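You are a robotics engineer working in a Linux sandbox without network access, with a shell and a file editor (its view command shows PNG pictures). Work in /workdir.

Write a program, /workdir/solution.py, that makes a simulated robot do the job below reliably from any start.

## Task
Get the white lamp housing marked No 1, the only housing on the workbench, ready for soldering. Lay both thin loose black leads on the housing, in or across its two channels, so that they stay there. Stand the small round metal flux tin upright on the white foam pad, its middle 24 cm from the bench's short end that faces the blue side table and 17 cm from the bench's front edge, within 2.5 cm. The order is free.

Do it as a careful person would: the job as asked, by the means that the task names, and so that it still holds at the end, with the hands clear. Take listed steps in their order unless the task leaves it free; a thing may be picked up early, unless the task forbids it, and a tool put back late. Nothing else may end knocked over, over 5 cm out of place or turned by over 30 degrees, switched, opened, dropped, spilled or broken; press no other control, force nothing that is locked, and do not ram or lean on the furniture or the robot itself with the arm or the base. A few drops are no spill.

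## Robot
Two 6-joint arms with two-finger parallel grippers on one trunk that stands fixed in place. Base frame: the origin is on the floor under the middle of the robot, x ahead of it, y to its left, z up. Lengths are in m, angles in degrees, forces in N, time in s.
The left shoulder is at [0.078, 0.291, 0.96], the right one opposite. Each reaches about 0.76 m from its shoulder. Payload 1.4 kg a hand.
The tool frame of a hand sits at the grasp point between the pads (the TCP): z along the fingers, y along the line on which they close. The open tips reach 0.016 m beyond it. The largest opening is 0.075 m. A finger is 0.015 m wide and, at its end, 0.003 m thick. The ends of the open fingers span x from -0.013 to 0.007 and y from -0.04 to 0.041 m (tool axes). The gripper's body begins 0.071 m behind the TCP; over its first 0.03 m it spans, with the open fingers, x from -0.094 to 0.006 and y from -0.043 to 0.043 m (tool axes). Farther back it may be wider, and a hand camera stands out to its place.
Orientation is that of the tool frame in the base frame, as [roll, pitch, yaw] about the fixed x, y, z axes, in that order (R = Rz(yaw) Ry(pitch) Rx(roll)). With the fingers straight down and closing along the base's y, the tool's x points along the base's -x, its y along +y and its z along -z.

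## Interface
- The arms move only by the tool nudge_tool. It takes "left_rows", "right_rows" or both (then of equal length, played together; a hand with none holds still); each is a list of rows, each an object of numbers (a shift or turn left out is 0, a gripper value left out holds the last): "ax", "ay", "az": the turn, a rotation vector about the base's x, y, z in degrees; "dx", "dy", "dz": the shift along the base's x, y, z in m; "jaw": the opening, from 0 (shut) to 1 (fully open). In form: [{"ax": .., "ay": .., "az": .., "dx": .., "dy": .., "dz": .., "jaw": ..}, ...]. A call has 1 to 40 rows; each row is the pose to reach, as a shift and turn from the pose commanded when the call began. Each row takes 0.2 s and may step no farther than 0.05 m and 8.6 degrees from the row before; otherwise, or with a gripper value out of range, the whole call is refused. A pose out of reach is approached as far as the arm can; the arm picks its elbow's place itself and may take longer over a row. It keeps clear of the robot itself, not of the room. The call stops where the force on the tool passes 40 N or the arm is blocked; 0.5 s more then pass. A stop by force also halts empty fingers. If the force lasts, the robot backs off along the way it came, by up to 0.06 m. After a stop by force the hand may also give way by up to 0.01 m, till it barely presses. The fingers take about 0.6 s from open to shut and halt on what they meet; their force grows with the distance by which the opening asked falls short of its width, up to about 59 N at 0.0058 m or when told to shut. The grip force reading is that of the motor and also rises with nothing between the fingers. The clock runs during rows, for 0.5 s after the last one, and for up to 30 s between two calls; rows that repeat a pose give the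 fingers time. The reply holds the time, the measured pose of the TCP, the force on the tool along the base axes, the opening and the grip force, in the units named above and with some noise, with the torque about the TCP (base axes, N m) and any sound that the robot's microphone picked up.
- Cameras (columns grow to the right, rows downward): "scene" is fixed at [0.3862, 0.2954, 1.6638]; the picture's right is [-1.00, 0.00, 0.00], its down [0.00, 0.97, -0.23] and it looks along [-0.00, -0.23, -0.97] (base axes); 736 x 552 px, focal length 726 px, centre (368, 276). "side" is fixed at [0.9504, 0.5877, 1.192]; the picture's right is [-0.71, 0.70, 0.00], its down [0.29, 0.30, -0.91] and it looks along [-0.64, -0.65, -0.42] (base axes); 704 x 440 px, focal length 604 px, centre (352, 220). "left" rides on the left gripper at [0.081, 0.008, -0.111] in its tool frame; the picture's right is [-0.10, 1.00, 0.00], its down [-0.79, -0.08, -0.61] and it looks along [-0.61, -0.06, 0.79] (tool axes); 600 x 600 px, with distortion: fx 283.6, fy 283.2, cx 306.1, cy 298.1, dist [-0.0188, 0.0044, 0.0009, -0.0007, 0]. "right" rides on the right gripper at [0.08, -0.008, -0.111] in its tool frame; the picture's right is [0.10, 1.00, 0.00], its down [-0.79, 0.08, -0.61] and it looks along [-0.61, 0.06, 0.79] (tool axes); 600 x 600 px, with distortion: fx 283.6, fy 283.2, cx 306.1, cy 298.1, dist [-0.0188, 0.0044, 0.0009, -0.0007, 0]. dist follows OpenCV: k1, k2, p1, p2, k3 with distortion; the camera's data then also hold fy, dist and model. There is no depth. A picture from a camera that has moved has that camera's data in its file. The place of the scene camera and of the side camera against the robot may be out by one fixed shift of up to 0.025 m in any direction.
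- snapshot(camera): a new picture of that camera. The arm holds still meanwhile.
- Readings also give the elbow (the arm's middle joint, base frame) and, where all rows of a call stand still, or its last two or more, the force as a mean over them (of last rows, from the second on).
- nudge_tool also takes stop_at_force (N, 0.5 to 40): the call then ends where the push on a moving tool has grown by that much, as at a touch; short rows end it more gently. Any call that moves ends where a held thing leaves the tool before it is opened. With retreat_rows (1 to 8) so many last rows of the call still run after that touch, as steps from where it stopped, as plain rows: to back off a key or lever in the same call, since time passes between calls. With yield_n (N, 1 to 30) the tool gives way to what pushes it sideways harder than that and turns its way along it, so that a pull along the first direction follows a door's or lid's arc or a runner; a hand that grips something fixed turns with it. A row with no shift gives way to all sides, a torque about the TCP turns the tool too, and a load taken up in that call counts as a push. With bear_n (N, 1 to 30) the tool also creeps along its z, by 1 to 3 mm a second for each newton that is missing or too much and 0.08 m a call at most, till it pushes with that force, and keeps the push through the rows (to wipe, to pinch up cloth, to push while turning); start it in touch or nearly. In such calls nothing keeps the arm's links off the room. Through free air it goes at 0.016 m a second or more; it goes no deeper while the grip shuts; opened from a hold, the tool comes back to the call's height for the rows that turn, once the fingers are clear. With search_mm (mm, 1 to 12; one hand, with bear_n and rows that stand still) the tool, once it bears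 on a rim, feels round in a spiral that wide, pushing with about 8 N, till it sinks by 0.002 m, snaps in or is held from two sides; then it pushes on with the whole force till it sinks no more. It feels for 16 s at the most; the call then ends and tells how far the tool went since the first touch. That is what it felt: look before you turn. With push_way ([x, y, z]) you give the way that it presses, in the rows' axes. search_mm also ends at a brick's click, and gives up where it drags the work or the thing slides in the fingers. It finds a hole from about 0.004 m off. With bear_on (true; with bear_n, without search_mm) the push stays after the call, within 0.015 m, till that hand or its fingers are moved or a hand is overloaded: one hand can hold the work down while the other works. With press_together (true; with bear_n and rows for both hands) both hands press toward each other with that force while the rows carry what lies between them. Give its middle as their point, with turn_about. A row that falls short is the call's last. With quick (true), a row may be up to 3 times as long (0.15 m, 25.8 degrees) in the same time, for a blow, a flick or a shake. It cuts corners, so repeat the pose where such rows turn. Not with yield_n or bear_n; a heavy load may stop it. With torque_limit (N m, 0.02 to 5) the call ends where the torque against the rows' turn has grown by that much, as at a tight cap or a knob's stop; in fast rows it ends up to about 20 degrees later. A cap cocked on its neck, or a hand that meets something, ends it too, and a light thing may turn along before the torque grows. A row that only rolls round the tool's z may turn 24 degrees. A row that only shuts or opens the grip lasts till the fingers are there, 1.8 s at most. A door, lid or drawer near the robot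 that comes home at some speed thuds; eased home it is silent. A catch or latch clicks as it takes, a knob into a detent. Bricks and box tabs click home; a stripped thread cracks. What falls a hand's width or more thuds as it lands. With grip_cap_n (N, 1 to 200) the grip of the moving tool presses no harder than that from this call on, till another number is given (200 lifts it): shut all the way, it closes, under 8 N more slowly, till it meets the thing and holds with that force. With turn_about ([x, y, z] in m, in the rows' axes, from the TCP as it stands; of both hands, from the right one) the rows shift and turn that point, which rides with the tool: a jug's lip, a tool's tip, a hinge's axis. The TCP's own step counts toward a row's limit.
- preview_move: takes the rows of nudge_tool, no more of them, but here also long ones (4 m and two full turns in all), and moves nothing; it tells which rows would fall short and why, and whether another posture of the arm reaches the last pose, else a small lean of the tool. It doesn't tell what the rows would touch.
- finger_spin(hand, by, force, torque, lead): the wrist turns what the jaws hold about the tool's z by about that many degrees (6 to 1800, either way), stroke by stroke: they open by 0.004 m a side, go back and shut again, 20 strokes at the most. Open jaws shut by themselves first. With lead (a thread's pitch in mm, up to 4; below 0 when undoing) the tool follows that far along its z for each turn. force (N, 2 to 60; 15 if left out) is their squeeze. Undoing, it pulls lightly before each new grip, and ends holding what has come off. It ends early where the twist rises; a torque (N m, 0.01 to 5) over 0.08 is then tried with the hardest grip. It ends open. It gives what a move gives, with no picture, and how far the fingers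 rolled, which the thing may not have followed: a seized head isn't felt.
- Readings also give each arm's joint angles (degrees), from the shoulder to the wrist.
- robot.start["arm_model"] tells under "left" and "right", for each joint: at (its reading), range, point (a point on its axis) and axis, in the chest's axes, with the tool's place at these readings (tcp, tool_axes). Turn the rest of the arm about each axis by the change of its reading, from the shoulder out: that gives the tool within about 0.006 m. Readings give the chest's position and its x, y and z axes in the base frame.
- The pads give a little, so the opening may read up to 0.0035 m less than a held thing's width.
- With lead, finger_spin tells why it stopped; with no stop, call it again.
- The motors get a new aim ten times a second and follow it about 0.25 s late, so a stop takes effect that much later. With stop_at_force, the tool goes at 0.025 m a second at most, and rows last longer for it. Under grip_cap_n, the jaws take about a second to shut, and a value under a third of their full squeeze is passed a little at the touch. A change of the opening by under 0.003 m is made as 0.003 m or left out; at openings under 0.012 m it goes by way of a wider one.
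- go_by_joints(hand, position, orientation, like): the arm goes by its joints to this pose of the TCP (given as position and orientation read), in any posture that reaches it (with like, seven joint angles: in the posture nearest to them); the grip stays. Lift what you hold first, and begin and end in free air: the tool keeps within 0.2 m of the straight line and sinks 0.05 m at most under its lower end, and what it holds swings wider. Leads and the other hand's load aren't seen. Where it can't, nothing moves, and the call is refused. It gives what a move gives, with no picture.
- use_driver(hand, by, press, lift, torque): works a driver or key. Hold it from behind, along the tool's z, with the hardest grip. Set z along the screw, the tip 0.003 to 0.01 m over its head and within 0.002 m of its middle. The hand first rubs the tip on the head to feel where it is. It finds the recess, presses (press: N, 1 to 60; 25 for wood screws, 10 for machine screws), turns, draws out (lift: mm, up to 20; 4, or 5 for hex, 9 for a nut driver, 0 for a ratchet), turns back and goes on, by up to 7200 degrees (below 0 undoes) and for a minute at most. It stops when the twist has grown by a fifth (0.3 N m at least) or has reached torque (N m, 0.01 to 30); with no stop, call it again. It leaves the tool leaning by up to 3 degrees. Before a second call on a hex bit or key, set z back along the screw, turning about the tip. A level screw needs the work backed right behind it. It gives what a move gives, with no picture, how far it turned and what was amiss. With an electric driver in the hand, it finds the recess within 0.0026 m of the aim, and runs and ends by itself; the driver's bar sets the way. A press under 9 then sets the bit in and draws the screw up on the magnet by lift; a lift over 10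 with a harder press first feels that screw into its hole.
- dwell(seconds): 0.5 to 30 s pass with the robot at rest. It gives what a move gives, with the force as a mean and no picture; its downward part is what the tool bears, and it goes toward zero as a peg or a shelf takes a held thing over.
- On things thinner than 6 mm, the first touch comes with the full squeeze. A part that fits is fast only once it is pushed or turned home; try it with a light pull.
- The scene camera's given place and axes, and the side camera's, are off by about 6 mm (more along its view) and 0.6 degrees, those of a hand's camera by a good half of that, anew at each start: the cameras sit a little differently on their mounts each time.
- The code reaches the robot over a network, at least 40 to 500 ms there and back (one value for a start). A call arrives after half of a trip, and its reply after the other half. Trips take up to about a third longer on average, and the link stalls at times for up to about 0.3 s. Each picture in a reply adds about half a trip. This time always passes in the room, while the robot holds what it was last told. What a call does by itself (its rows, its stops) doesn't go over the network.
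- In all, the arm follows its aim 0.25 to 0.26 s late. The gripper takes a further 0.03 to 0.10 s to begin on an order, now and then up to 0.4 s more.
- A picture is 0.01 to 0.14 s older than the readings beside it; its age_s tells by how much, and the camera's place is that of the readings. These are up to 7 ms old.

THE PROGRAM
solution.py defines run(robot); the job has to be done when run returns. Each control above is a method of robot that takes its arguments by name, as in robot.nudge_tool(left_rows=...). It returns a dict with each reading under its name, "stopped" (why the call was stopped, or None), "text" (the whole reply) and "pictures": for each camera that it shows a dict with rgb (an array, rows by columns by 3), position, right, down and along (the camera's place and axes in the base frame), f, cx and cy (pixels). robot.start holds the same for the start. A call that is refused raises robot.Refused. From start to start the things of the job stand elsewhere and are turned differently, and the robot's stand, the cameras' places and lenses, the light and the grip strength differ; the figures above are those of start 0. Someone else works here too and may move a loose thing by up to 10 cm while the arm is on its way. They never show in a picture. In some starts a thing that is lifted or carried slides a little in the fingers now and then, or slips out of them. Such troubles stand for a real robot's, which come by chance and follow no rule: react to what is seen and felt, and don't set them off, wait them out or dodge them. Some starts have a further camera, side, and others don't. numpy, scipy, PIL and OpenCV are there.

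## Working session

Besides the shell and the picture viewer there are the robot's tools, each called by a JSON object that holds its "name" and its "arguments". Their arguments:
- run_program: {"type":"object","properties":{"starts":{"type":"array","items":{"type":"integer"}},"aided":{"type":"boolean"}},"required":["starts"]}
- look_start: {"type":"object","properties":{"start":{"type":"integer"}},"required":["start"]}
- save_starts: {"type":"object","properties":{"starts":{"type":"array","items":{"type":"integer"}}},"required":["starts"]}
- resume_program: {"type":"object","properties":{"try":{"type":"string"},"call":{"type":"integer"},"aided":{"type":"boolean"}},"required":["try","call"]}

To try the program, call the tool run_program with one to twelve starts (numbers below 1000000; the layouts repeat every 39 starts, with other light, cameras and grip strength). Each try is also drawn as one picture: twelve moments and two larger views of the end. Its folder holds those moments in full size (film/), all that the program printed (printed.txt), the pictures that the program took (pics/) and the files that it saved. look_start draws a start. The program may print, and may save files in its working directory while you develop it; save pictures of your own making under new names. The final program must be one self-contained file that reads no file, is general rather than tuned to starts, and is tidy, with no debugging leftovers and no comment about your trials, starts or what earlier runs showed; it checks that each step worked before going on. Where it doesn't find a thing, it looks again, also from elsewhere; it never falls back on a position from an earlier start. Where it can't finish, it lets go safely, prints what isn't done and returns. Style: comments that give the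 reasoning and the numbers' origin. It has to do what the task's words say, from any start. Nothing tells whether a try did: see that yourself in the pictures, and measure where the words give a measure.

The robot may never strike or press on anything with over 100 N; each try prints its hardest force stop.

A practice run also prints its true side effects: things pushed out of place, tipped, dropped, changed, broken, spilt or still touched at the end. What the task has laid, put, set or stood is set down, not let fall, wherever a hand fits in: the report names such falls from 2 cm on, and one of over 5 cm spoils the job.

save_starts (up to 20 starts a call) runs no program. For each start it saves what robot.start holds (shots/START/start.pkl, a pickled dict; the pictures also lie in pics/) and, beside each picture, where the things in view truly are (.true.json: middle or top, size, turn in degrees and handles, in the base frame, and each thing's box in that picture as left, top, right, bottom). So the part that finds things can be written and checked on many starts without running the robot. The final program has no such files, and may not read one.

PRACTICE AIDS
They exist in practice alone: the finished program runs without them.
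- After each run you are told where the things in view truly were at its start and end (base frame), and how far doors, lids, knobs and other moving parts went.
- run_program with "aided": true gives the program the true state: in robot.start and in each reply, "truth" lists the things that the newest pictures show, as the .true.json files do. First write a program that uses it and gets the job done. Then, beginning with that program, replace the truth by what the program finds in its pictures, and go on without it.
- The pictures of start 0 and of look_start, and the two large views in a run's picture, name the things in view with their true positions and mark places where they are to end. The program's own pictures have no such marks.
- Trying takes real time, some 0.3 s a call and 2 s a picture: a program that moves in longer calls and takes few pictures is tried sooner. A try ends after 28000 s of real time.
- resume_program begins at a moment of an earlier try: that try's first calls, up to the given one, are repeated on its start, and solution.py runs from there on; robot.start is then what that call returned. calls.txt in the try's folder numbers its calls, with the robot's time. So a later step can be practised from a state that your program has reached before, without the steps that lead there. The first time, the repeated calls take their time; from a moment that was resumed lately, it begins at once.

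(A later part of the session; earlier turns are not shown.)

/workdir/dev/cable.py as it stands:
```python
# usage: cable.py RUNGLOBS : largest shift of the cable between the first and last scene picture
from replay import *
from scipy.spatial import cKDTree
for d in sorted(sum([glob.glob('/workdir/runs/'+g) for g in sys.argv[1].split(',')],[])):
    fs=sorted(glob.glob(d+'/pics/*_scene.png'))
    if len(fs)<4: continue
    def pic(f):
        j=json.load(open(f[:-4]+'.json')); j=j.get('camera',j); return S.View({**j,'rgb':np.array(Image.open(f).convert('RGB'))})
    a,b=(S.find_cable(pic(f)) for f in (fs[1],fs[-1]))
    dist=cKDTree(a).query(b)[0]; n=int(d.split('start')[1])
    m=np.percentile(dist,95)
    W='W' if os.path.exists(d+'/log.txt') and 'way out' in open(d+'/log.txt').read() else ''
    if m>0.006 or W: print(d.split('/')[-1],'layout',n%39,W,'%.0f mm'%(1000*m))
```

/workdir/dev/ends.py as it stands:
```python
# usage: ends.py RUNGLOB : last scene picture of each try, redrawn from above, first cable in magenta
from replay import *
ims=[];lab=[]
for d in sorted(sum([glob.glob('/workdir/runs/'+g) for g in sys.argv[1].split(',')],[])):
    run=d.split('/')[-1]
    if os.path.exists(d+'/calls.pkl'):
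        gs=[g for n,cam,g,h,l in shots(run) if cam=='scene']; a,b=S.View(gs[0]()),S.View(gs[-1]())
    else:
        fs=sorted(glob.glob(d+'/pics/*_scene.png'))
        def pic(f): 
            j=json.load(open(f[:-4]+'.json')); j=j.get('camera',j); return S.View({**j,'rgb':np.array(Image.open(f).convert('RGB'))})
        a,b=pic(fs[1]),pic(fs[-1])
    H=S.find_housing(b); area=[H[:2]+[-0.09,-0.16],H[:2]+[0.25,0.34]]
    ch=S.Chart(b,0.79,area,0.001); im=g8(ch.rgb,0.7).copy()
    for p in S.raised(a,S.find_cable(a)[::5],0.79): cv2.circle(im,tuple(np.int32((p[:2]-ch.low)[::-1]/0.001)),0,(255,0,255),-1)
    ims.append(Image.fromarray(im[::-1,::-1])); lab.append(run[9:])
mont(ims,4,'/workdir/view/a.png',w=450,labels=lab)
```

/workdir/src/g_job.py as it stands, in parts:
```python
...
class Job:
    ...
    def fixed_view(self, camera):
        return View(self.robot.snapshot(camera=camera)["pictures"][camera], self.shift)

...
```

{"name": "run_program", "arguments": {"starts": [336,337,338,339,340,341,342,343,344,345,346,347]}}

```text
start 336: the program ran to its end; ended at 184 s after 102 calls; force stops 0; side effects: none; picture: runs/030_start336/film.png
truly, at the start (base frame, m): connector lead middle [0.535, 0.122, 0.766], turned 24.0 degrees; lamp housing middle [0.494, 0.0, 0.786], turned -88.0 degrees; connector lead middle [0.662, 0.22, 0.765], turned -53.0 degrees; flux tin middle [0.632, -0.059, 0.783], turned -70.0 degrees; white foam pad top [0.61, 0.26, 0.762], turned -90.0 degrees; led strip middle [0.493, -0.18, 0.761], turned -90.0 degrees; led strip middle [0.502, -0.21, 0.763], turned 94.0 degrees; led strip middle [0.528, -0.172, 0.762], turned -91.0 degrees; led strip middle [0.511, -0.211, 0.764], turned -88.0 degrees; led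 strip middle [0.537, -0.167, 0.766], turned -90.0 degrees; led strip middle [0.542, -0.146, 0.761], turned 87.0 degrees; led strip middle [0.528, -0.198, 0.766], turned -90.0 degrees; led strip middle [0.553, -0.171, 0.763], turned 89.0 degrees; led strip middle [0.566, -0.169, 0.761], turned -90.0 degrees; led strip middle [0.568, -0.181, 0.765], turned 106.0 degrees; led strip middle [0.576, -0.166, 0.763], turned -92.0 degrees
truly, at the end (base frame, m): connector lead middle [0.485, 0.016, 0.809], turned 31.0 degrees; lamp housing middle [0.495, -0.002, 0.786], turned -88.0 degrees; connector lead middle [0.504, -0.034, 0.811], turned -4.0 degrees; flux tin middle [0.616, 0.218, 0.773], turned -65.0 degrees; white foam pad top [0.61, 0.26, 0.762], turned -90.0 degrees; board offcut middle [0.499, -0.401, 0.761], turned 173.0 degrees; board offcut middle [0.522, -0.419, 0.761], turned -96.0 degrees; board offcut middle [0.531, -0.437, 0.761], turned -124.0 degrees; led strip panel middle [0.586, -0.536, 0.761], turned -95.0 degrees; board offcut middle [0.523, -0.323, 0.761], turned -176.0 degrees
truly, parts that move: wire stripper handle turns from 38 (shut) to 0 (open) degrees: -0 at the start, -0 to -0 on the way, -0 at the end; housing carton front flap turns from 0 (shut) to 130 (open) degrees: -0 at the start, -0 to -0 on the way, -0 at the end
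Done: both leads lie on the housing and the tin stands at its place.

start 337: the program ran to its end; ended at 137 s after 81 calls; force stops 0; side effects: none; picture: runs/030_start337/film.png
truly, at the start (base frame, m): connector lead middle [0.508, 0.171, 0.767], turned 25.0 degrees; lamp housing middle [0.394, 0.0, 0.786], turned -88.0 degrees; connector lead middle [0.472, 0.231, 0.764], turned 151.0 degrees; flux tin middle [0.532, -0.059, 0.783], turned -70.0 degrees; white foam pad top [0.51, 0.26, 0.762], turned -90.0 degrees; led strip middle [0.393, -0.18, 0.761], turned -90.0 degrees; led strip middle [0.442, -0.146, 0.761], turned 87.0 degrees; led strip middle [0.428, -0.172, 0.762], turned -91.0 degrees; led strip middle [0.437, -0.167, 0.766], turned -90.0 degrees; led strip middle [0.402, -0.21, 0.763], turned 94.0 degrees; led strip middle [0.411, -0.211, 0.764], turned -88.0 degrees; led strip middle [0.428, -0.198, 0.766], turned -90.0 degrees; led strip middle [0.453, -0.172, 0.763], turned 89.0 degrees; led strip middle [0.466, -0.169, 0.761], turned -90.0 degrees; led strip middle [0.468, -0.181, 0.765], turned 106.0 degrees; led strip middle [0.476, -0.166, 0.763], turned -92.0 degrees
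truly, at the end (base frame, m): connector lead middle [0.385, 0.021, 0.809], turned 42.0 degrees; lamp housing middle [0.394, 0.0, 0.786], turned -88.0 degrees; connector lead middle [0.393, -0.008, 0.811], turned -169.0 degrees; flux tin middle [0.512, 0.211, 0.773], turned -66.0 degrees; white foam pad top [0.51, 0.26, 0.762], turned -90.0 degrees; board offcut middle [0.399, -0.401, 0.761], turned 173.0 degrees; board offcut middle [0.431, -0.437, 0.761], turned -124.0 degrees; board offcut middle [0.422, -0.419, 0.761], turned -96.0 degrees; led strip panel middle [0.486, -0.536, 0.761], turned -95.0 degrees; tip thermometer middle [0.455, -0.695, 0.775], turned -90.0 degrees; insulation scrap middle [0.442, -0.388, 0.761], turned -122.0 degrees; insulation scrap middle [0.395, -0.33, 0.761], turned -178.0 degrees; insulation scrap middle [0.416, -0.317, 0.761], turned -170.0 degrees; board offcut middle [0.423, -0.323, 0.761], turned -176.0 degrees; wire stripper handle middle [0.447, -0.339, 0.765], turned to -0.0 degrees (shut 38.0, open 0.0); insulation scrap middle [0.432, -0.312, 0.761], turned -83.0 degrees
truly, parts that move: wire stripper handle turns from 38 (shut) to 0 (open) degrees: -0 at the start, -0 to -0 on the way, -0 at the end; housing carton front flap turns from 0 (shut) to 130 (open) degrees: -0 at the start, -0 to -0 on the way, -0 at the end
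Done: both leads lie on the housing and the tin stands at its place.

start 338: the program ran to its end; ended at 158 s after 85 calls; force stops 0; side effects: none; picture: runs/030_start338/film.png
truly, at the start (base frame, m): connector lead middle [0.598, 0.121, 0.767], turned -74.0 degrees; lamp housing middle [0.444, -0.05, 0.786], turned -88.0 degrees; connector lead middle [0.543, 0.265, 0.764], turned 143.0 degrees; flux tin middle [0.582, -0.109, 0.783], turned -70.0 degrees; white foam pad top [0.56, 0.21, 0.762], turned -90.0 degrees; led strip middle [0.443, -0.23, 0.761], turned -90.0 degrees; led strip middle [0.492, -0.196, 0.761], turned 87.0 degrees; led strip middle [0.478, -0.222, 0.762], turned -91.0 degrees; led strip middle [0.487, -0.217, 0.766], turned -90.0 degrees; soldering iron plug middle [0.459, 0.2, 0.665], turned -90.0 degrees; led strip middle [0.452, -0.26, 0.763], turned 94.0 degrees; led strip middle [0.461, -0.261, 0.764], turned -88.0 degrees; led strip middle [0.478, -0.248, 0.766], turned -90.0 degrees; led strip middle [0.503, -0.222, 0.763], turned 89.0 degrees; led strip middle [0.516, -0.219, 0.761], turned -90.0 degrees; led strip middle [0.518, -0.231, 0.765], turned 106.0 degrees
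truly, at the end (base frame, m): connector lead middle [0.437, -0.078, 0.809], turned 17.0 degrees; lamp housing middle [0.443, -0.05, 0.786], turned -88.0 degrees; connector lead middle [0.44, -0.021, 0.81], turned -172.0 degrees; flux tin middle [0.562, 0.165, 0.773], turned -70.0 degrees; white foam pad top [0.56, 0.21, 0.762], turned -90.0 degrees; board offcut middle [0.449, -0.451, 0.761], turned 173.0 degrees; board offcut middle [0.472, -0.469, 0.761], turned -96.0 degrees; board offcut middle [0.481, -0.487, 0.761], turned -124.0 degrees; insulation scrap middle [0.466, -0.367, 0.761], turned -170.0 degrees; board offcut middle [0.473, -0.373, 0.761], turned -176.0 degrees; wire stripper handle middle [0.497, -0.389, 0.765], turned to -0.0 degrees (shut 38.0, open 0.0); insulation scrap middle [0.459, -0.338, 0.761], turned -107.0 degrees; led strip panel middle [0.536, -0.586, 0.761], turned -95.0 degrees; insulation scrap middle [0.474, -0.353, 0.761], turned -92.0 degrees; insulation scrap middle [0.482, -0.362, 0.761], turned -83.0 degrees; insulation scrap middle [0.478, -0.346, 0.761], turned -70.0 degrees
truly, parts that move: wire stripper handle turns from 38 (shut) to 0 (open) degrees: -0 at the start, -0 to -0 on the way, -0 at the end; housing carton front flap turns from 0 (shut) to 130 (open) degrees: -0 at the start, -0 to -0 on the way, -0 at the end
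Done: both leads lie on the housing and the tin stands at its place.

start 339: the program ran to its end; ended at 144 s after 81 calls; force stops 0; side effects: none; picture: runs/030_start339/film.png
truly, at the start (base frame, m): connector lead middle [0.498, 0.187, 0.767], turned -150.0 degrees; lamp housing middle [0.444, -0.05, 0.786], turned -88.0 degrees; connector lead middle [0.531, 0.094, 0.764], turned -161.0 degrees; flux tin middle [0.582, -0.109, 0.783], turned -70.0 degrees; white foam pad top [0.56, 0.21, 0.762], turned -90.0 degrees; led strip middle [0.443, -0.23, 0.761], turned -90.0 degrees; led strip middle [0.478, -0.222, 0.762], turned -91.0 degrees; led strip middle [0.492, -0.196, 0.761], turned 87.0 degrees; led strip middle [0.487, -0.217, 0.766], turned -90.0 degrees; led strip middle [0.452, -0.26, 0.763], turned 94.0 degrees; led strip middle [0.461, -0.261, 0.764], turned -88.0 degrees; led strip middle [0.478, -0.248, 0.766], turned -90.0 degrees; led strip middle [0.503, -0.222, 0.763], turned 89.0 degrees; led strip middle [0.516, -0.219, 0.761], turned -90.0 degrees; led strip middle [0.518, -0.231, 0.765], turned 106.0 degrees; led strip middle [0.526, -0.216, 0.763], turned -92.0 degrees
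truly, at the end (base frame, m): connector lead middle [0.441, -0.057, 0.815], turned -144.0 degrees; lamp housing middle [0.444, -0.051, 0.786], turned -88.0 degrees; connector lead middle [0.441, -0.02, 0.81], turned -172.0 degrees; flux tin middle [0.564, 0.15, 0.773], turned -75.0 degrees; white foam pad top [0.56, 0.21, 0.762], turned -90.0 degrees; board offcut middle [0.449, -0.451, 0.761], turned 173.0 degrees; board offcut middle [0.472, -0.469, 0.761], turned -96.0 degrees; board offcut middle [0.481, -0.487, 0.761], turned -124.0 degrees; insulation scrap middle [0.466, -0.367, 0.761], turned -170.0 degrees; board offcut middle [0.473, -0.373, 0.761], turned -176.0 degrees; wire stripper handle middle [0.497, -0.389, 0.765], turned to -0.0 degrees (shut 38.0, open 0.0); insulation scrap middle [0.459, -0.338, 0.761], turned -107.0 degrees; insulation scrap middle [0.474, -0.353, 0.761], turned -92.0 degrees; insulation scrap middle [0.478, -0.346, 0.761], turned -70.0 degrees; led strip panel middle [0.536, -0.586, 0.761], turned -95.0 degrees; tip thermometer middle [0.505, -0.745, 0.775], turned -90.0 degrees
truly, parts that move: wire stripper handle turns from 38 (shut) to 0 (open) degrees: -0 at the start, -0 to -0 on the way, -0 at the end; housing carton front flap turns from 0 (shut) to 130 (open) degrees: -0 at the start, -0 to -0 on the way, -0 at the end
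Done: both leads lie on the housing and the tin stands at its place.

start 340: the program ran to its end; ended at 177 s after 85 calls; force stops 0; side effects: none; picture: runs/030_start340/film.png
truly, at the start (base frame, m): connector lead middle [0.504, 0.106, 0.767], turned 156.0 degrees; lamp housing middle [0.444, -0.05, 0.786], turned -88.0 degrees; connector lead middle [0.635, 0.182, 0.766], turned -130.0 degrees; flux tin middle [0.582, -0.109, 0.783], turned -70.0 degrees; white foam pad top [0.56, 0.21, 0.762], turned -90.0 degrees; led strip middle [0.443, -0.23, 0.761], turned -90.0 degrees; led strip middle [0.492, -0.196, 0.761], turned 87.0 degrees; led strip middle [0.478, -0.222, 0.762], turned -91.0 degrees; led strip middle [0.487, -0.217, 0.766], turned -90.0 degrees; led strip middle [0.452, -0.26, 0.763], turned 94.0 degrees; led strip middle [0.478, -0.248, 0.766], turned -90.0 degrees; led strip middle [0.461, -0.261, 0.764], turned -88.0 degrees; led strip middle [0.503, -0.221, 0.763], turned 89.0 degrees; led strip middle [0.516, -0.219, 0.761], turned -90.0 degrees; led strip middle [0.526, -0.216, 0.763], turned -92.0 degrees; led strip middle [0.518, -0.231, 0.765], turned 106.0 degrees
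truly, at the end (base frame, m): connector lead middle [0.44, -0.03, 0.812], turned -154.0 degrees; lamp housing middle [0.444, -0.05, 0.786], turned -88.0 degrees; connector lead middle [0.442, -0.049, 0.81], turned -164.0 degrees; flux tin middle [0.564, 0.161, 0.773], turned -74.0 degrees; white foam pad top [0.56, 0.21, 0.762], turned -90.0 degrees; board offcut middle [0.449, -0.451, 0.761], turned 173.0 degrees; board offcut middle [0.472, -0.469, 0.761], turned -96.0 degrees; board offcut middle [0.481, -0.487, 0.761], turned -124.0 degrees; board offcut middle [0.473, -0.373, 0.761], turned -176.0 degrees; wire stripper handle middle [0.497, -0.389, 0.765], turned to -0.0 degrees (shut 38.0, open 0.0); insulation scrap middle [0.459, -0.338, 0.761], turned -107.0 degrees; led strip panel middle [0.536, -0.586, 0.761], turned -95.0 degrees; insulation scrap middle [0.478, -0.346, 0.761], turned -70.0 degrees; insulation scrap middle [0.505, -0.358, 0.761], turned -58.0 degrees; insulation scrap middle [0.508, -0.354, 0.761], turned -39.0 degrees; tip thermometer middle [0.505, -0.745, 0.775], turned -90.0 degrees
truly, parts that move: wire stripper handle turns from 38 (shut) to 0 (open) degrees: -0 at the start, -0 to -0 on the way, -0 at the end; housing carton front flap turns from 0 (shut) to 130 (open) degrees: -0 at the start, -0 to -0 on the way, -0 at the end
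Done: both leads lie on the housing and the tin stands at its place.

start 341: the program ran to its end; ended at 141 s after 84 calls; force stops 0; side effects: none; picture: runs/030_start341/film.png
truly, at the start (base frame, m): connector lead middle [0.513, 0.117, 0.767], turned -168.0 degrees; lamp housing middle [0.444, 0.0, 0.786], turned -88.0 degrees; connector lead middle [0.505, 0.179, 0.764], turned -163.0 degrees; flux tin middle [0.582, -0.059, 0.783], turned -70.0 degrees; white foam pad top [0.56, 0.26, 0.762], turned -90.0 degrees; led strip middle [0.443, -0.18, 0.761], turned -90.0 degrees; led strip middle [0.478, -0.172, 0.762], turned -91.0 degrees; led strip middle [0.487, -0.167, 0.766], turned -90.0 degrees; led strip middle [0.452, -0.21, 0.763], turned 94.0 degrees; led strip middle [0.492, -0.146, 0.761], turned 87.0 degrees; led strip middle [0.461, -0.211, 0.764], turned -88.0 degrees; led strip middle [0.478, -0.198, 0.766], turned -90.0 degrees; led strip middle [0.503, -0.171, 0.763], turned 89.0 degrees; led strip middle [0.516, -0.169, 0.761], turned -90.0 degrees; led strip middle [0.518, -0.181, 0.765], turned 106.0 degrees; led strip middle [0.526, -0.166, 0.763], turned -92.0 degrees
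truly, at the end (base frame, m): connector lead middle [0.441, -0.006, 0.815], turned -145.0 degrees; lamp housing middle [0.444, 0.0, 0.786], turned -88.0 degrees; connector lead middle [0.436, 0.034, 0.81], turned -167.0 degrees; flux tin middle [0.563, 0.206, 0.773], turned -77.0 degrees; white foam pad top [0.56, 0.26, 0.762], turned -90.0 degrees; board offcut middle [0.449, -0.401, 0.761], turned 173.0 degrees; board offcut middle [0.472, -0.419, 0.761], turned -96.0 degrees; board offcut middle [0.481, -0.437, 0.761], turned -124.0 degrees; tip thermometer middle [0.505, -0.695, 0.775], turned -90.0 degrees; insulation scrap middle [0.492, -0.388, 0.761], turned -122.0 degrees; led strip panel middle [0.536, -0.536, 0.761], turned -95.0 degrees; insulation scrap middle [0.466, -0.317, 0.761], turned -170.0 degrees; board offcut middle [0.473, -0.323, 0.761], turned -176.0 degrees; wire stripper handle middle [0.497, -0.339, 0.765], turned to -0.0 degrees (shut 38.0, open 0.0); insulation scrap middle [0.482, -0.312, 0.761], turned -83.0 degrees; insulation scrap middle [0.474, -0.303, 0.761], turned -92.0 degrees
truly, parts that move: wire stripper handle turns from 38 (shut) to 0 (open) degrees: -0 at the start, -0 to -0 on the way, -0 at the end
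Done: both leads lie on the housing and the tin stands at its place.

start 342: the program ran to its end; ended at 150 s after 81 calls; force stops 0; side effects: none; picture: runs/030_start342/film.png
truly, at the start (base frame, m): connector lead middle [0.571, 0.078, 0.767], turned -154.0 degrees; lamp housing middle [0.444, -0.05, 0.786], turned -88.0 degrees; connector lead middle [0.518, 0.175, 0.764], turned 146.0 degrees; flux tin middle [0.582, -0.109, 0.783], turned -70.0 degrees; white foam pad top [0.56, 0.21, 0.762], turned -90.0 degrees; soldering iron plug middle [0.459, 0.2, 0.665], turned -90.0 degrees; soldering iron switch middle [0.459, 0.1, 0.669], turned to 11.0 degrees (shut -11.0, open 11.0); led strip middle [0.443, -0.23, 0.761], turned -90.0 degrees; led strip middle [0.478, -0.222, 0.762], turned -91.0 degrees; led strip middle [0.492, -0.196, 0.761], turned 87.0 degrees; led strip middle [0.487, -0.217, 0.766], turned -90.0 degrees; led strip middle [0.452, -0.26, 0.763], turned 94.0 degrees; led strip middle [0.461, -0.261, 0.764], turned -88.0 degrees; led strip middle [0.478, -0.248, 0.766], turned -90.0 degrees; led strip middle [0.503, -0.221, 0.763], turned 89.0 degrees; led strip middle [0.516, -0.219, 0.761], turned -90.0 degrees
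truly, at the end (base frame, m): connector lead middle [0.436, -0.068, 0.812], turned -147.0 degrees; lamp housing middle [0.444, -0.05, 0.786], turned -88.0 degrees; connector lead middle [0.438, -0.018, 0.81], turned -168.0 degrees; flux tin middle [0.564, 0.164, 0.773], turned -61.0 degrees; white foam pad top [0.56, 0.21, 0.762], turned -90.0 degrees; board offcut middle [0.449, -0.451, 0.761], turned 173.0 degrees; board offcut middle [0.472, -0.469, 0.761], turned -96.0 degrees; board offcut middle [0.481, -0.487, 0.761], turned -124.0 degrees; board offcut middle [0.473, -0.373, 0.761], turned -176.0 degrees; wire stripper handle middle [0.497, -0.389, 0.765], turned to -0.0 degrees (shut 38.0, open 0.0); led strip panel middle [0.536, -0.586, 0.761], turned -95.0 degrees; tip thermometer middle [0.505, -0.745, 0.775], turned -90.0 degrees; led strip middle [0.452, -0.26, 0.763], turned 94.0 degrees; led strip middle [0.461, -0.261, 0.764], turned -88.0 degrees; wire stripper middle [0.562, -0.388, 0.764], turned -88.0 degrees
truly, parts that move: soldering iron switch turns from -11 (shut) to 11 (open) degrees: 11 at the start, 11 to 11 on the way, 11 at the end; wire stripper handle turns from 38 (shut) to 0 (open) degrees: -0 at the start, -0 to -0 on the way, -0 at the end; housing carton front flap turns from 0 (shut) to 130 (open) degrees: -0 at the start, -0 to -0 on the way, -0 at the end
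Done: both leads lie on the housing and the tin stands at its place.

start 343: the program ran to its end; ended at 143 s after 82 calls; force stops 0; side effects: none; picture: runs/030_start343/film.png
truly, at the start (base frame, m): connector lead middle [0.52, 0.125, 0.767], turned 13.0 degrees; lamp housing middle [0.444, 0.0, 0.786], turned -88.0 degrees; connector lead middle [0.487, 0.277, 0.764], turned 81.0 degrees; flux tin middle [0.582, -0.059, 0.783], turned -70.0 degrees; white foam pad top [0.56, 0.26, 0.762], turned -90.0 degrees; led strip middle [0.443, -0.18, 0.761], turned -90.0 degrees; led strip middle [0.478, -0.172, 0.762], turned -91.0 degrees; led strip middle [0.492, -0.146, 0.761], turned 87.0 degrees; led strip middle [0.487, -0.167, 0.766], turned -90.0 degrees; led strip middle [0.452, -0.21, 0.763], turned 94.0 degrees; led strip middle [0.461, -0.211, 0.764], turned -88.0 degrees; led strip middle [0.478, -0.198, 0.766], turned -90.0 degrees; led strip middle [0.503, -0.172, 0.763], turned 89.0 degrees; led strip middle [0.516, -0.169, 0.761], turned -90.0 degrees; led strip middle [0.518, -0.181, 0.765], turned 106.0 degrees; led strip middle [0.526, -0.166, 0.763], turned -92.0 degrees
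truly, at the end (base frame, m): connector lead middle [0.435, -0.016, 0.809], turned 34.0 degrees; lamp housing middle [0.444, 0.0, 0.786], turned -88.0 degrees; connector lead middle [0.437, 0.03, 0.81], turned -168.0 degrees; flux tin middle [0.564, 0.209, 0.773], turned -67.0 degrees; white foam pad top [0.56, 0.26, 0.762], turned -90.0 degrees; board offcut middle [0.449, -0.401, 0.761], turned 173.0 degrees; board offcut middle [0.472, -0.419, 0.761], turned -96.0 degrees; board offcut middle [0.481, -0.437, 0.761], turned -124.0 degrees; tip thermometer middle [0.505, -0.695, 0.775], turned -90.0 degrees; insulation scrap middle [0.445, -0.33, 0.761], turned -178.0 degrees; led strip panel middle [0.536, -0.536, 0.761], turned -95.0 degrees; insulation scrap middle [0.492, -0.388, 0.761], turned -122.0 degrees; insulation scrap middle [0.466, -0.317, 0.761], turned -170.0 degrees; board offcut middle [0.473, -0.323, 0.761], turned -176.0 degrees; wire stripper handle middle [0.497, -0.339, 0.765], turned to -0.0 degrees (shut 38.0, open 0.0)
truly, parts that move: wire stripper handle turns from 38 (shut) to 0 (open) degrees: -0 at the start, -0 to -0 on the way, -0 at the end; housing carton front flap turns from 0 (shut) to 130 (open) degrees: -0 at the start, -0 to -0 on the way, -0 at the end
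Done: both leads lie on the housing and the tin stands at its place.

start 344: the program ran to its end; ended at 193 s after 103 calls; force stops 0; side effects: none; picture: runs/030_start344/film.png
truly, at the start (base frame, m): connector lead middle [0.494, 0.078, 0.767], turned -1.0 degrees; lamp housing middle [0.444, -0.05, 0.786], turned -88.0 degrees; connector lead middle [0.564, 0.216, 0.764], turned 17.0 degrees; flux tin middle [0.582, -0.109, 0.783], turned -70.0 degrees; white foam pad top [0.56, 0.21, 0.762], turned -90.0 degrees; led strip middle [0.443, -0.23, 0.761], turned -90.0 degrees; led strip middle [0.478, -0.222, 0.762], turned -91.0 degrees; led strip middle [0.452, -0.26, 0.763], turned 94.0 degrees; led strip middle [0.487, -0.217, 0.766], turned -90.0 degrees; led strip middle [0.492, -0.196, 0.761], turned 87.0 degrees; led strip middle [0.461, -0.261, 0.764], turned -88.0 degrees; led strip middle [0.478, -0.248, 0.766], turned -90.0 degrees; led strip middle [0.503, -0.221, 0.763], turned 89.0 degrees; led strip middle [0.516, -0.219, 0.761], turned -90.0 degrees; led strip middle [0.518, -0.231, 0.765], turned 106.0 degrees; led strip middle [0.526, -0.216, 0.763], turned -92.0 degrees
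truly, at the end (base frame, m): connector lead middle [0.437, -0.069, 0.809], turned 30.0 degrees; lamp housing middle [0.444, -0.05, 0.786], turned -88.0 degrees; connector lead middle [0.447, -0.038, 0.81], turned -2.0 degrees; flux tin middle [0.56, 0.162, 0.773], turned -85.0 degrees; white foam pad top [0.56, 0.21, 0.762], turned -90.0 degrees; board offcut middle [0.449, -0.451, 0.761], turned 173.0 degrees; board offcut middle [0.472, -0.469, 0.761], turned -96.0 degrees; board offcut middle [0.481, -0.487, 0.761], turned -124.0 degrees; board offcut middle [0.473, -0.373, 0.761], turned -176.0 degrees; wire stripper handle middle [0.497, -0.389, 0.765], turned to -0.0 degrees (shut 38.0, open 0.0); insulation scrap middle [0.459, -0.338, 0.761], turned -107.0 degrees; led strip panel middle [0.536, -0.586, 0.761], turned -95.0 degrees; insulation scrap middle [0.478, -0.346, 0.761], turned -70.0 degrees; tip thermometer middle [0.505, -0.745, 0.775], turned -90.0 degrees; led strip middle [0.452, -0.26, 0.763], turned 94.0 degrees; led strip middle [0.461, -0.261, 0.764], turned -88.0 degrees
truly, parts that move: wire stripper handle turns from 38 (shut) to 0 (open) degrees: -0 at the start, -0 to -0 on the way, -0 at the end; housing carton front flap turns from 0 (shut) to 130 (open) degrees: -0 at the start, -0 to -0 on the way, -0 at the end
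Done: both leads lie on the housing and the tin stands at its place.

start 345: the program ran to its end; ended at 203 s after 103 calls; force stops 0; side effects: none; picture: runs/030_start345/film.png
truly, at the start (base frame, m): connector lead middle [0.554, 0.11, 0.767], turned 42.0 degrees; lamp housing middle [0.494, -0.05, 0.786], turned -88.0 degrees; connector lead middle [0.585, 0.253, 0.764], turned 46.0 degrees; flux tin middle [0.632, -0.109, 0.783], turned -70.0 degrees; white foam pad top [0.61, 0.21, 0.762], turned -90.0 degrees; led strip middle [0.493, -0.23, 0.761], turned -90.0 degrees; led strip middle [0.528, -0.222, 0.762], turned -91.0 degrees; led strip middle [0.542, -0.196, 0.761], turned 87.0 degrees; led strip middle [0.537, -0.217, 0.766], turned -90.0 degrees; led strip middle [0.502, -0.26, 0.763], turned 94.0 degrees; soldering iron plug middle [0.509, 0.2, 0.665], turned -90.0 degrees; led strip middle [0.511, -0.261, 0.764], turned -88.0 degrees; led strip middle [0.528, -0.248, 0.766], turned -90.0 degrees; soldering iron switch middle [0.509, 0.1, 0.669], turned to 11.0 degrees (shut -11.0, open 11.0); led strip middle [0.553, -0.221, 0.763], turned 89.0 degrees; led strip middle [0.566, -0.219, 0.761], turned -90.0 degrees
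truly, at the end (base frame, m): connector lead middle [0.49, -0.028, 0.811], turned 29.0 degrees; lamp housing middle [0.494, -0.05, 0.786], turned -88.0 degrees; connector lead middle [0.501, -0.088, 0.811], turned -14.0 degrees; flux tin middle [0.609, 0.163, 0.773], turned -78.0 degrees; white foam pad top [0.61, 0.21, 0.762], turned -90.0 degrees; board offcut middle [0.499, -0.451, 0.761], turned 173.0 degrees; board offcut middle [0.522, -0.469, 0.761], turned -96.0 degrees; board offcut middle [0.531, -0.487, 0.761], turned -124.0 degrees; board offcut middle [0.523, -0.373, 0.761], turned -176.0 degrees; insulation scrap middle [0.509, -0.338, 0.761], turned -107.0 degrees; wire stripper handle middle [0.547, -0.389, 0.765], turned to -0.0 degrees (shut 38.0, open 0.0); insulation scrap middle [0.524, -0.353, 0.761], turned -92.0 degrees; led strip panel middle [0.586, -0.586, 0.761], turned -95.0 degrees
truly, parts that move: soldering iron switch turns from -11 (shut) to 11 (open) degrees: 11 at the start, 11 to 11 on the way, 11 at the end; wire stripper handle turns from 38 (shut) to 0 (open) degrees: -0 at the start, -0 to -0 on the way, -0 at the end; housing carton front flap turns from 0 (shut) to 130 (open) degrees: -0 at the start, -0 to -0 on the way, -0 at the end
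Done: both leads lie on the housing and the tin stands at its place.

start 346: the program ran to its end; ended at 213 s after 100 calls; force stops 0; side effects: none; picture: runs/030_start346/film.png
truly, at the start (base frame, m): connector lead middle [0.536, 0.103, 0.767], turned 3.0 degrees; lamp housing middle [0.494, -0.05, 0.786], turned -88.0 degrees; connector lead middle [0.606, 0.231, 0.764], turned -172.0 degrees; flux tin middle [0.632, -0.109, 0.783], turned -70.0 degrees; white foam pad top [0.61, 0.21, 0.762], turned -90.0 degrees; led strip middle [0.493, -0.23, 0.761], turned -90.0 degrees; led strip middle [0.502, -0.26, 0.763], turned 94.0 degrees; led strip middle [0.528, -0.222, 0.762], turned -91.0 degrees; led strip middle [0.511, -0.261, 0.764], turned -88.0 degrees; led strip middle [0.537, -0.217, 0.766], turned -90.0 degrees; led strip middle [0.542, -0.196, 0.761], turned 87.0 degrees; led strip middle [0.528, -0.248, 0.766], turned -90.0 degrees; led strip middle [0.553, -0.221, 0.763], turned 89.0 degrees; led strip middle [0.566, -0.219, 0.761], turned -90.0 degrees; led strip middle [0.568, -0.231, 0.765], turned 106.0 degrees; led strip middle [0.576, -0.216, 0.763], turned -92.0 degrees
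truly, at the end (base frame, m): connector lead middle [0.488, -0.034, 0.809], turned 23.0 degrees; lamp housing middle [0.494, -0.05, 0.786], turned -88.0 degrees; connector lead middle [0.497, -0.067, 0.811], turned -177.0 degrees; flux tin middle [0.614, 0.168, 0.773], turned -74.0 degrees; white foam pad top [0.61, 0.21, 0.762], turned -90.0 degrees; board offcut middle [0.499, -0.451, 0.761], turned 173.0 degrees; board offcut middle [0.522, -0.469, 0.761], turned -96.0 degrees; board offcut middle [0.531, -0.487, 0.761], turned -124.0 degrees; board offcut middle [0.523, -0.373, 0.761], turned -176.0 degrees; insulation scrap middle [0.509, -0.338, 0.761], turned -107.0 degrees; wire stripper handle middle [0.547, -0.389, 0.765], turned to -0.0 degrees (shut 38.0, open 0.0); insulation scrap middle [0.524, -0.353, 0.761], turned -92.0 degrees; insulation scrap middle [0.528, -0.346, 0.761], turned -70.0 degrees; led strip panel middle [0.586, -0.586, 0.761], turned -95.0 degrees
truly, parts that move: wire stripper handle turns from 38 (shut) to 0 (open) degrees: -0 at the start, -0 to -0 on the way, -0 at the end; housing carton front flap turns from 0 (shut) to 130 (open) degrees: -0 at the start, -0 to -0 on the way, -0 at the end
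Done: both leads lie on the housing and the tin stands at its place.

start 347: the program ran to its end; ended at 162 s after 82 calls; force stops 0; side effects: none; picture: runs/030_start347/film.png
truly, at the start (base frame, m): connector lead middle [0.631, 0.063, 0.769], turned -1.0 degrees; lamp housing middle [0.494, -0.1, 0.786], turned -88.0 degrees; connector lead middle [0.627, 0.206, 0.764], turned 134.0 degrees; flux tin middle [0.632, -0.159, 0.783], turned -70.0 degrees; white foam pad top [0.61, 0.16, 0.762], turned -90.0 degrees; led strip middle [0.493, -0.28, 0.761], turned -90.0 degrees; led strip middle [0.542, -0.246, 0.761], turned 87.0 degrees; led strip middle [0.528, -0.272, 0.762], turned -91.0 degrees; led strip middle [0.537, -0.267, 0.766], turned -90.0 degrees; led strip middle [0.502, -0.31, 0.763], turned 94.0 degrees; led strip middle [0.511, -0.311, 0.764], turned -88.0 degrees; led strip middle [0.528, -0.298, 0.766], turned -90.0 degrees; led strip middle [0.552, -0.272, 0.763], turned 89.0 degrees; soldering iron plug middle [0.509, 0.15, 0.665], turned -90.0 degrees; led strip middle [0.566, -0.269, 0.761], turned -90.0 degrees; led strip middle [0.568, -0.281, 0.765], turned 106.0 degrees
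truly, at the end (base frame, m): connector lead middle [0.495, -0.081, 0.812], turned 19.0 degrees; lamp housing middle [0.495, -0.101, 0.786], turned -88.0 degrees; connector lead middle [0.496, -0.112, 0.811], turned -180.0 degrees; flux tin middle [0.617, 0.117, 0.773], turned -56.0 degrees; white foam pad top [0.61, 0.16, 0.762], turned -90.0 degrees; board offcut middle [0.499, -0.501, 0.761], turned 173.0 degrees; board offcut middle [0.522, -0.519, 0.761], turned -96.0 degrees; board offcut middle [0.531, -0.537, 0.761], turned -124.0 degrees; insulation scrap middle [0.516, -0.417, 0.761], turned -170.0 degrees; board offcut middle [0.523, -0.423, 0.761], turned -176.0 degrees; insulation scrap middle [0.509, -0.388, 0.761], turned -107.0 degrees; insulation scrap middle [0.524, -0.403, 0.761], turned -92.0 degrees; wire stripper handle middle [0.547, -0.439, 0.765], turned to -0.0 degrees (shut 38.0, open 0.0); led strip middle [0.502, -0.31, 0.763], turned 94.0 degrees; led strip middle [0.511, -0.311, 0.764], turned -88.0 degrees; led strip middle [0.493, -0.28, 0.761], turned -90.0 degrees
truly, parts that move: wire stripper handle turns from 38 (shut) to 0 (open) degrees: -0 at the start, -0 to -0 on the way, -0 at the end; housing carton front flap turns from 0 (shut) to 130 (open) degrees: -0 at the start, -0 to -0 on the way, -0 at the end
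Done: both leads lie on the housing and the tin stands at its place.
```

```bash
cd /workdir/dev; python3 ends.py '030_*'; python3 cable.py '030_*'; grep -H "Setback" ../runs/030_*/printed.txt; ls ../runs/030_start336
```

```text
calls.txt
film
film.png
pics
printed.txt
solution.py
```

View /workdir/view/a.png

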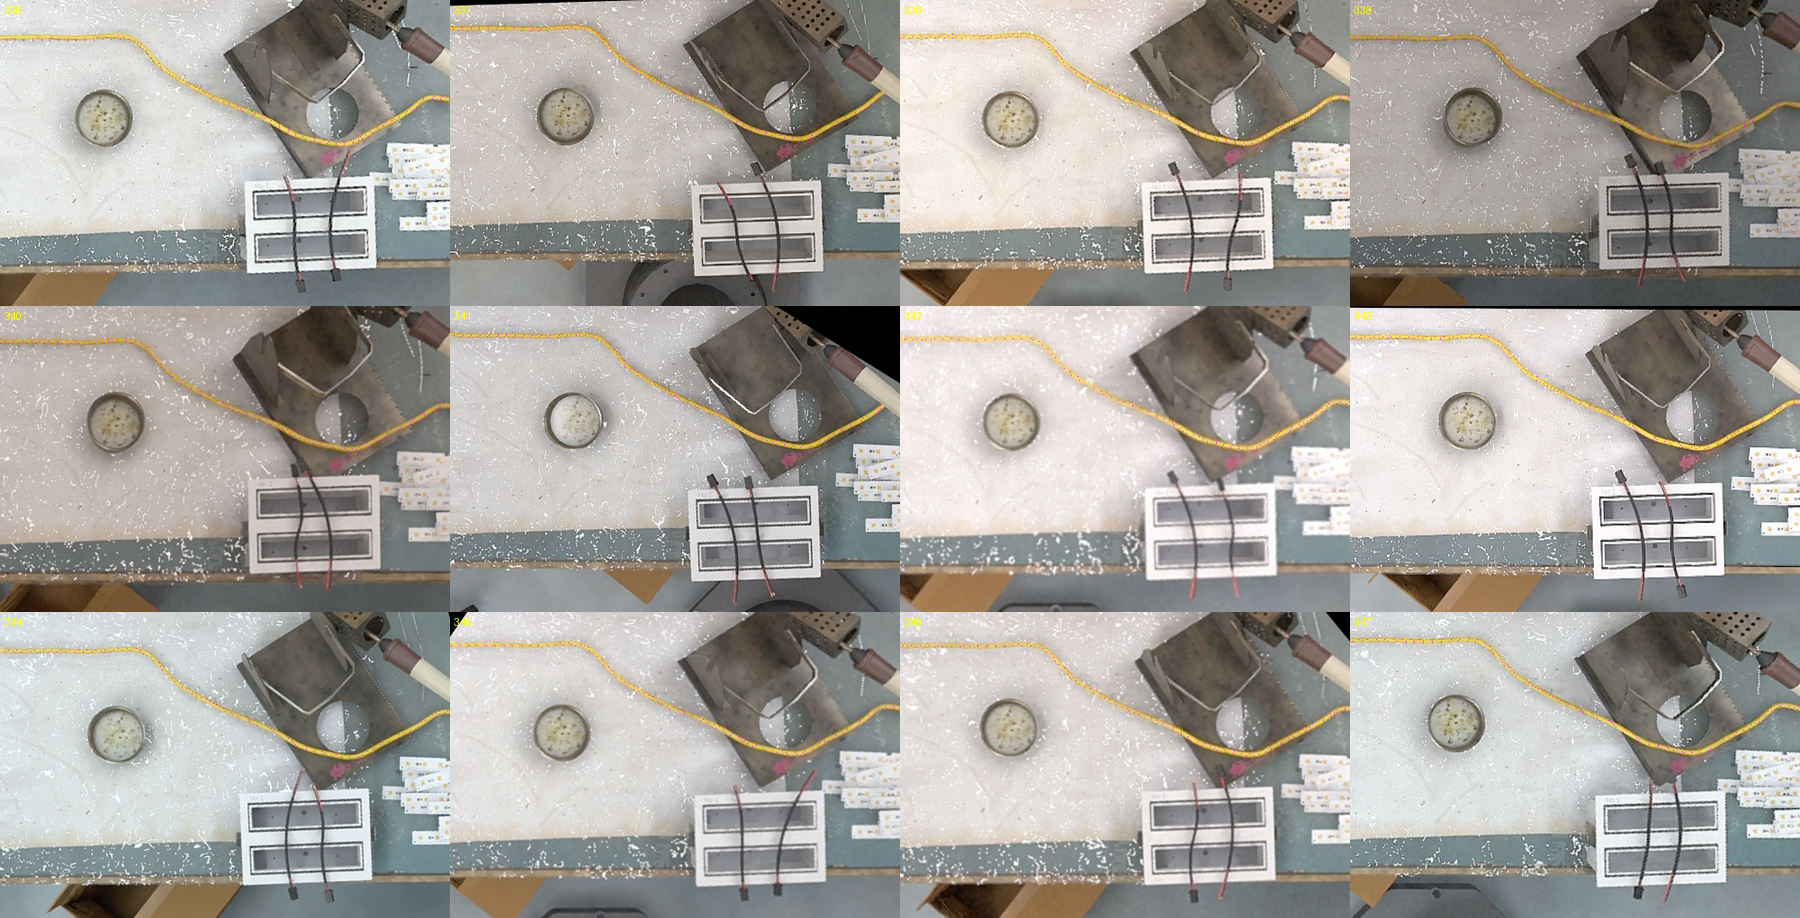

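```bash
cd /workdir/runs; for s in 336 344 345 346; do echo == $s; cut -c1-110 030_start$s/calls.txt | awk '{printf "%s | ", $0} END {print ""}' | sed 's/nudge_tool/N/g; s/snapshot/S/g' | tail -c 1500; done; head -5 030_start344/calls.txt; ls 030_start344/pics | grep scene | tr '\n' ' '
```

```text
== 336
1 3.6 s N | 2 8.1 s N | 3 8.1 s S | 4 8.5 s S | 5 8.8 s S | 6 15.4 s N | 7 15.5 s S | 8 21.8 s N | 9 21.9 s S | 10 22.8 s S | 11 33.2 s N | 12 33.2 s S | 13 34.8 s N | 14 34.9 s S | 15 36.0 s N | 16 37.0 s N | 17 37.8 s N | 18 38.6 s N | 19 39.4 s N | 20 40.4 s N | 21 41.4 s N | 22 42.8 s N | 23 42.9 s S | 24 45.8 s N | 25 45.9 s S | 26 48.1 s N | 27 48.9 s N | 28 49.7 s N | 29 50.6 s N | 30 51.4 s N | 31 52.2 s N | 32 53.0 s N | 33 54.0 s N | 34 55.4 s N | 35 60.4 s N | 36 60.5 s S | 37 70.3 s N | 38 70.4 s S | 39 71.9 s N | 40 72.0 s S | 41 73.1 s N | 42 73.9 s N | 43 74.7 s N | 44 75.5 s N | 45 76.3 s N | 46 77.3 s N | 47 78.5 s N | 48 80.5 s N | 49 81.9 s N | 50 82.0 s S | 51 87.2 s N | 52 87.3 s S | 53 89.3 s N | 54 90.1 s N | 55 90.9 s N | 56 91.8 s N | 57 92.6 s N | 58 93.4 s N | 59 94.4 s N | 60 95.8 s N | 61 101.2 s N | 62 101.3 s S | 63 115.2 s N | 64 115.3 s S | 65 121.7 s N | 66 121.8 s S | 67 123.6 s N | 68 123.7 s S | 69 125.2 s N | 70 126.2 s N | 71 127.4 s N | 72 128.6 s N | 73 133.3 s N | 74 134.1 s N | 75 134.9 s N | 76 135.7 s N | 77 136.5 s N | 78 137.5 s N | 79 138.9 s N | 80 146.1 s N | 81 146.2 s S | 82 156.9 s N | 83 157.0 s S | 84 163.4 s N | 85 163.5 s S | 86 165.2 s N | 87 165.3 s S | 88 166.8 s N | 89 167.7 s N | 90 168.9 s N | 91 170.2 s N | 92 172.4 s N | 93 173.2 s N | 94 174.0 s N | 95 174.8 s N | 96 175.6 s N | 97 176.4 s N | 98 177.2 s N | 99 178.2 s N | 100 179.6 s N | 101 184.0 s N | 102 184.1 s S | 
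== 344
1 3.5 s N | 2 7.4 s N | 3 7.5 s S | 4 8.0 s S | 5 8.4 s S | 6 15.1 s N | 7 15.3 s S | 8 21.6 s N | 9 21.7 s S | 10 22.8 s S | 11 32.8 s N | 12 33.0 s S | 13 34.6 s N | 14 34.8 s S | 15 35.9 s N | 16 36.8 s N | 17 37.6 s N | 18 38.5 s N | 19 39.4 s N | 20 40.5 s N | 21 41.5 s N | 22 43.0 s N | 23 43.1 s S | 24 46.3 s N | 25 46.5 s S | 26 48.7 s N | 27 49.6 s N | 28 50.5 s N | 29 51.3 s N | 30 52.2 s N | 31 53.1 s N | 32 54.0 s N | 33 54.8 s N | 34 55.9 s N | 35 57.4 s N | 36 63.1 s N | 37 63.2 s S | 38 73.1 s N | 39 73.2 s S | 40 74.9 s N | 41 75.0 s S | 42 76.0 s N | 43 76.9 s N | 44 77.8 s N | 45 78.7 s N | 46 79.5 s N | 47 80.6 s N | 48 81.7 s N | 49 83.1 s N | 50 83.3 s S | 51 88.0 s N | 52 88.1 s S | 53 90.3 s N | 54 91.2 s N | 55 92.1 s N | 56 93.0 s N | 57 93.9 s N | 58 95.0 s N | 59 96.6 s N | 60 101.9 s N | 61 102.0 s S | 62 115.3 s N | 63 115.5 s S | 64 122.9 s N | 65 123.1 s S | 66 124.9 s N | 67 125.1 s S | 68 126.7 s N | 69 127.8 s N | 70 129.0 s N | 71 130.3 s N | 72 135.3 s N | 73 136.2 s N | 74 137.1 s N | 75 137.9 s N | 76 138.8 s N | 77 139.7 s N | 78 141.4 s N | 79 142.9 s N | 80 150.2 s N | 81 150.4 s S | 82 161.8 s N | 83 161.9 s S | 84 169.1 s N | 85 169.3 s S | 86 171.3 s N | 87 171.4 s S | 88 173.1 s N | 89 174.1 s N | 90 175.4 s N | 91 176.7 s N | 92 178.0 s N | 93 178.8 s N | 94 179.8 s N | 95 180.7 s N | 96 181.5 s N | 97 182.4 s N | 98 183.3 s N | 99 184.3 s N | 100 185.3 s N | 101 186.8 s N | 102 192.7 s N | 103 192.9 s S | 
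== 345
1 3.7 s N | 2 7.8 s N | 3 8.1 s S | 4 8.5 s S | 5 9.1 s S | 6 15.8 s N | 7 16.0 s S | 8 22.7 s N | 9 22.9 s S | 10 23.9 s S | 11 34.9 s N | 12 35.1 s S | 13 36.8 s N | 14 37.0 s S | 15 38.1 s N | 16 39.0 s N | 17 40.0 s N | 18 40.9 s N | 19 41.8 s N | 20 42.8 s N | 21 43.9 s N | 22 45.0 s N | 23 46.5 s N | 24 46.7 s S | 25 50.0 s N | 26 50.2 s S | 27 52.2 s N | 28 53.1 s N | 29 54.0 s N | 30 55.0 s N | 31 55.9 s N | 32 56.8 s N | 33 57.7 s N | 34 59.2 s N | 35 60.8 s N | 36 66.3 s N | 37 66.5 s S | 38 77.3 s N | 39 77.6 s S | 40 79.3 s N | 41 79.5 s S | 42 80.6 s N | 43 81.5 s N | 44 82.5 s N | 45 83.4 s N | 46 84.4 s N | 47 85.3 s N | 48 86.4 s N | 49 87.6 s N | 50 89.1 s N | 51 89.3 s S | 52 94.6 s N | 53 94.8 s S | 54 97.2 s N | 55 98.1 s N | 56 99.0 s N | 57 99.9 s N | 58 100.8 s N | 59 101.7 s N | 60 102.8 s N | 61 104.4 s N | 62 110.5 s N | 63 110.7 s S | 64 123.5 s N | 65 123.7 s S | 66 131.8 s N | 67 132.0 s S | 68 133.9 s N | 69 134.2 s S | 70 135.8 s N | 71 136.9 s N | 72 138.3 s N | 73 139.6 s N | 74 144.9 s N | 75 145.8 s N | 76 146.7 s N | 77 147.6 s N | 78 148.7 s N | 79 150.6 s N | 80 152.1 s N | 81 159.7 s N | 82 159.9 s S | 83 171.7 s N | 84 171.9 s S | 85 179.1 s N | 86 179.2 s S | 87 181.2 s N | 88 181.4 s S | 89 183.1 s N | 90 184.2 s N | 91 185.6 s N | 92 187.0 s N | 93 188.7 s N | 94 189.7 s N | 95 190.6 s N | 96 191.5 s N | 97 192.4 s N | 98 193.3 s N | 99 194.3 s N | 100 195.8 s N | 101 197.3 s N | 102 202.3 s N | 103 202.5 s S | 
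== 346
1 4.0 s N | 2 8.1 s N | 3 8.5 s S | 4 9.3 s S | 5 10.0 s S | 6 17.0 s N | 7 17.4 s S | 8 24.3 s N | 9 24.7 s S | 10 26.2 s S | 11 36.9 s N | 12 37.3 s S | 13 39.3 s N | 14 39.7 s S | 15 41.1 s N | 16 42.2 s N | 17 43.3 s N | 18 44.4 s N | 19 45.5 s N | 20 46.8 s N | 21 48.1 s N | 22 49.8 s N | 23 50.2 s S | 24 53.6 s N | 25 54.0 s S | 26 56.4 s N | 27 57.5 s N | 28 58.6 s N | 29 59.7 s N | 30 60.8 s N | 31 61.9 s N | 32 63.0 s N | 33 64.2 s N | 34 65.9 s N | 35 71.7 s N | 36 72.0 s S | 37 81.8 s N | 38 82.2 s S | 39 84.3 s N | 40 84.7 s S | 41 86.0 s N | 42 87.1 s N | 43 88.2 s N | 44 89.3 s N | 45 90.4 s N | 46 91.7 s N | 47 93.0 s N | 48 94.9 s N | 49 95.3 s S | 50 100.9 s N | 51 101.3 s S | 52 103.7 s N | 53 104.8 s N | 54 105.8 s N | 55 107.0 s N | 56 108.1 s N | 57 109.2 s N | 58 110.5 s N | 59 112.2 s N | 60 118.5 s N | 61 118.9 s S | 62 132.2 s N | 63 132.6 s S | 64 140.0 s N | 65 140.4 s S | 66 142.5 s N | 67 142.9 s S | 68 144.9 s N | 69 146.2 s N | 70 147.7 s N | 71 149.2 s N | 72 154.4 s N | 73 155.5 s N | 74 156.6 s N | 75 157.7 s N | 76 158.8 s N | 77 160.1 s N | 78 161.8 s N | 79 169.2 s N | 80 169.6 s S | 81 180.3 s N | 82 180.7 s S | 83 187.6 s N | 84 187.9 s S | 85 190.1 s N | 86 190.5 s S | 87 192.4 s N | 88 193.7 s N | 89 195.2 s N | 90 196.7 s N | 91 198.8 s N | 92 200.0 s N | 93 201.1 s N | 94 202.2 s N | 95 203.3 s N | 96 204.4 s N | 97 205.7 s N | 98 207.4 s N | 99 212.3 s N | 100 212.7 s S | 
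1 3.5 s nudge_tool
2 7.4 s nudge_tool
3 7.5 s snapshot
4 8.0 s snapshot
5 8.4 s snapshot
000_scene.json 000_scene.png 006_scene.json 006_scene.png 012_scene.json 012_scene.png 013_scene.json 013_scene.png 046_scene.json 046_scene.png 075_scene.json 075_scene.png 100_scene.json 100_scene.png 126_scene.json 126_scene.png 
```

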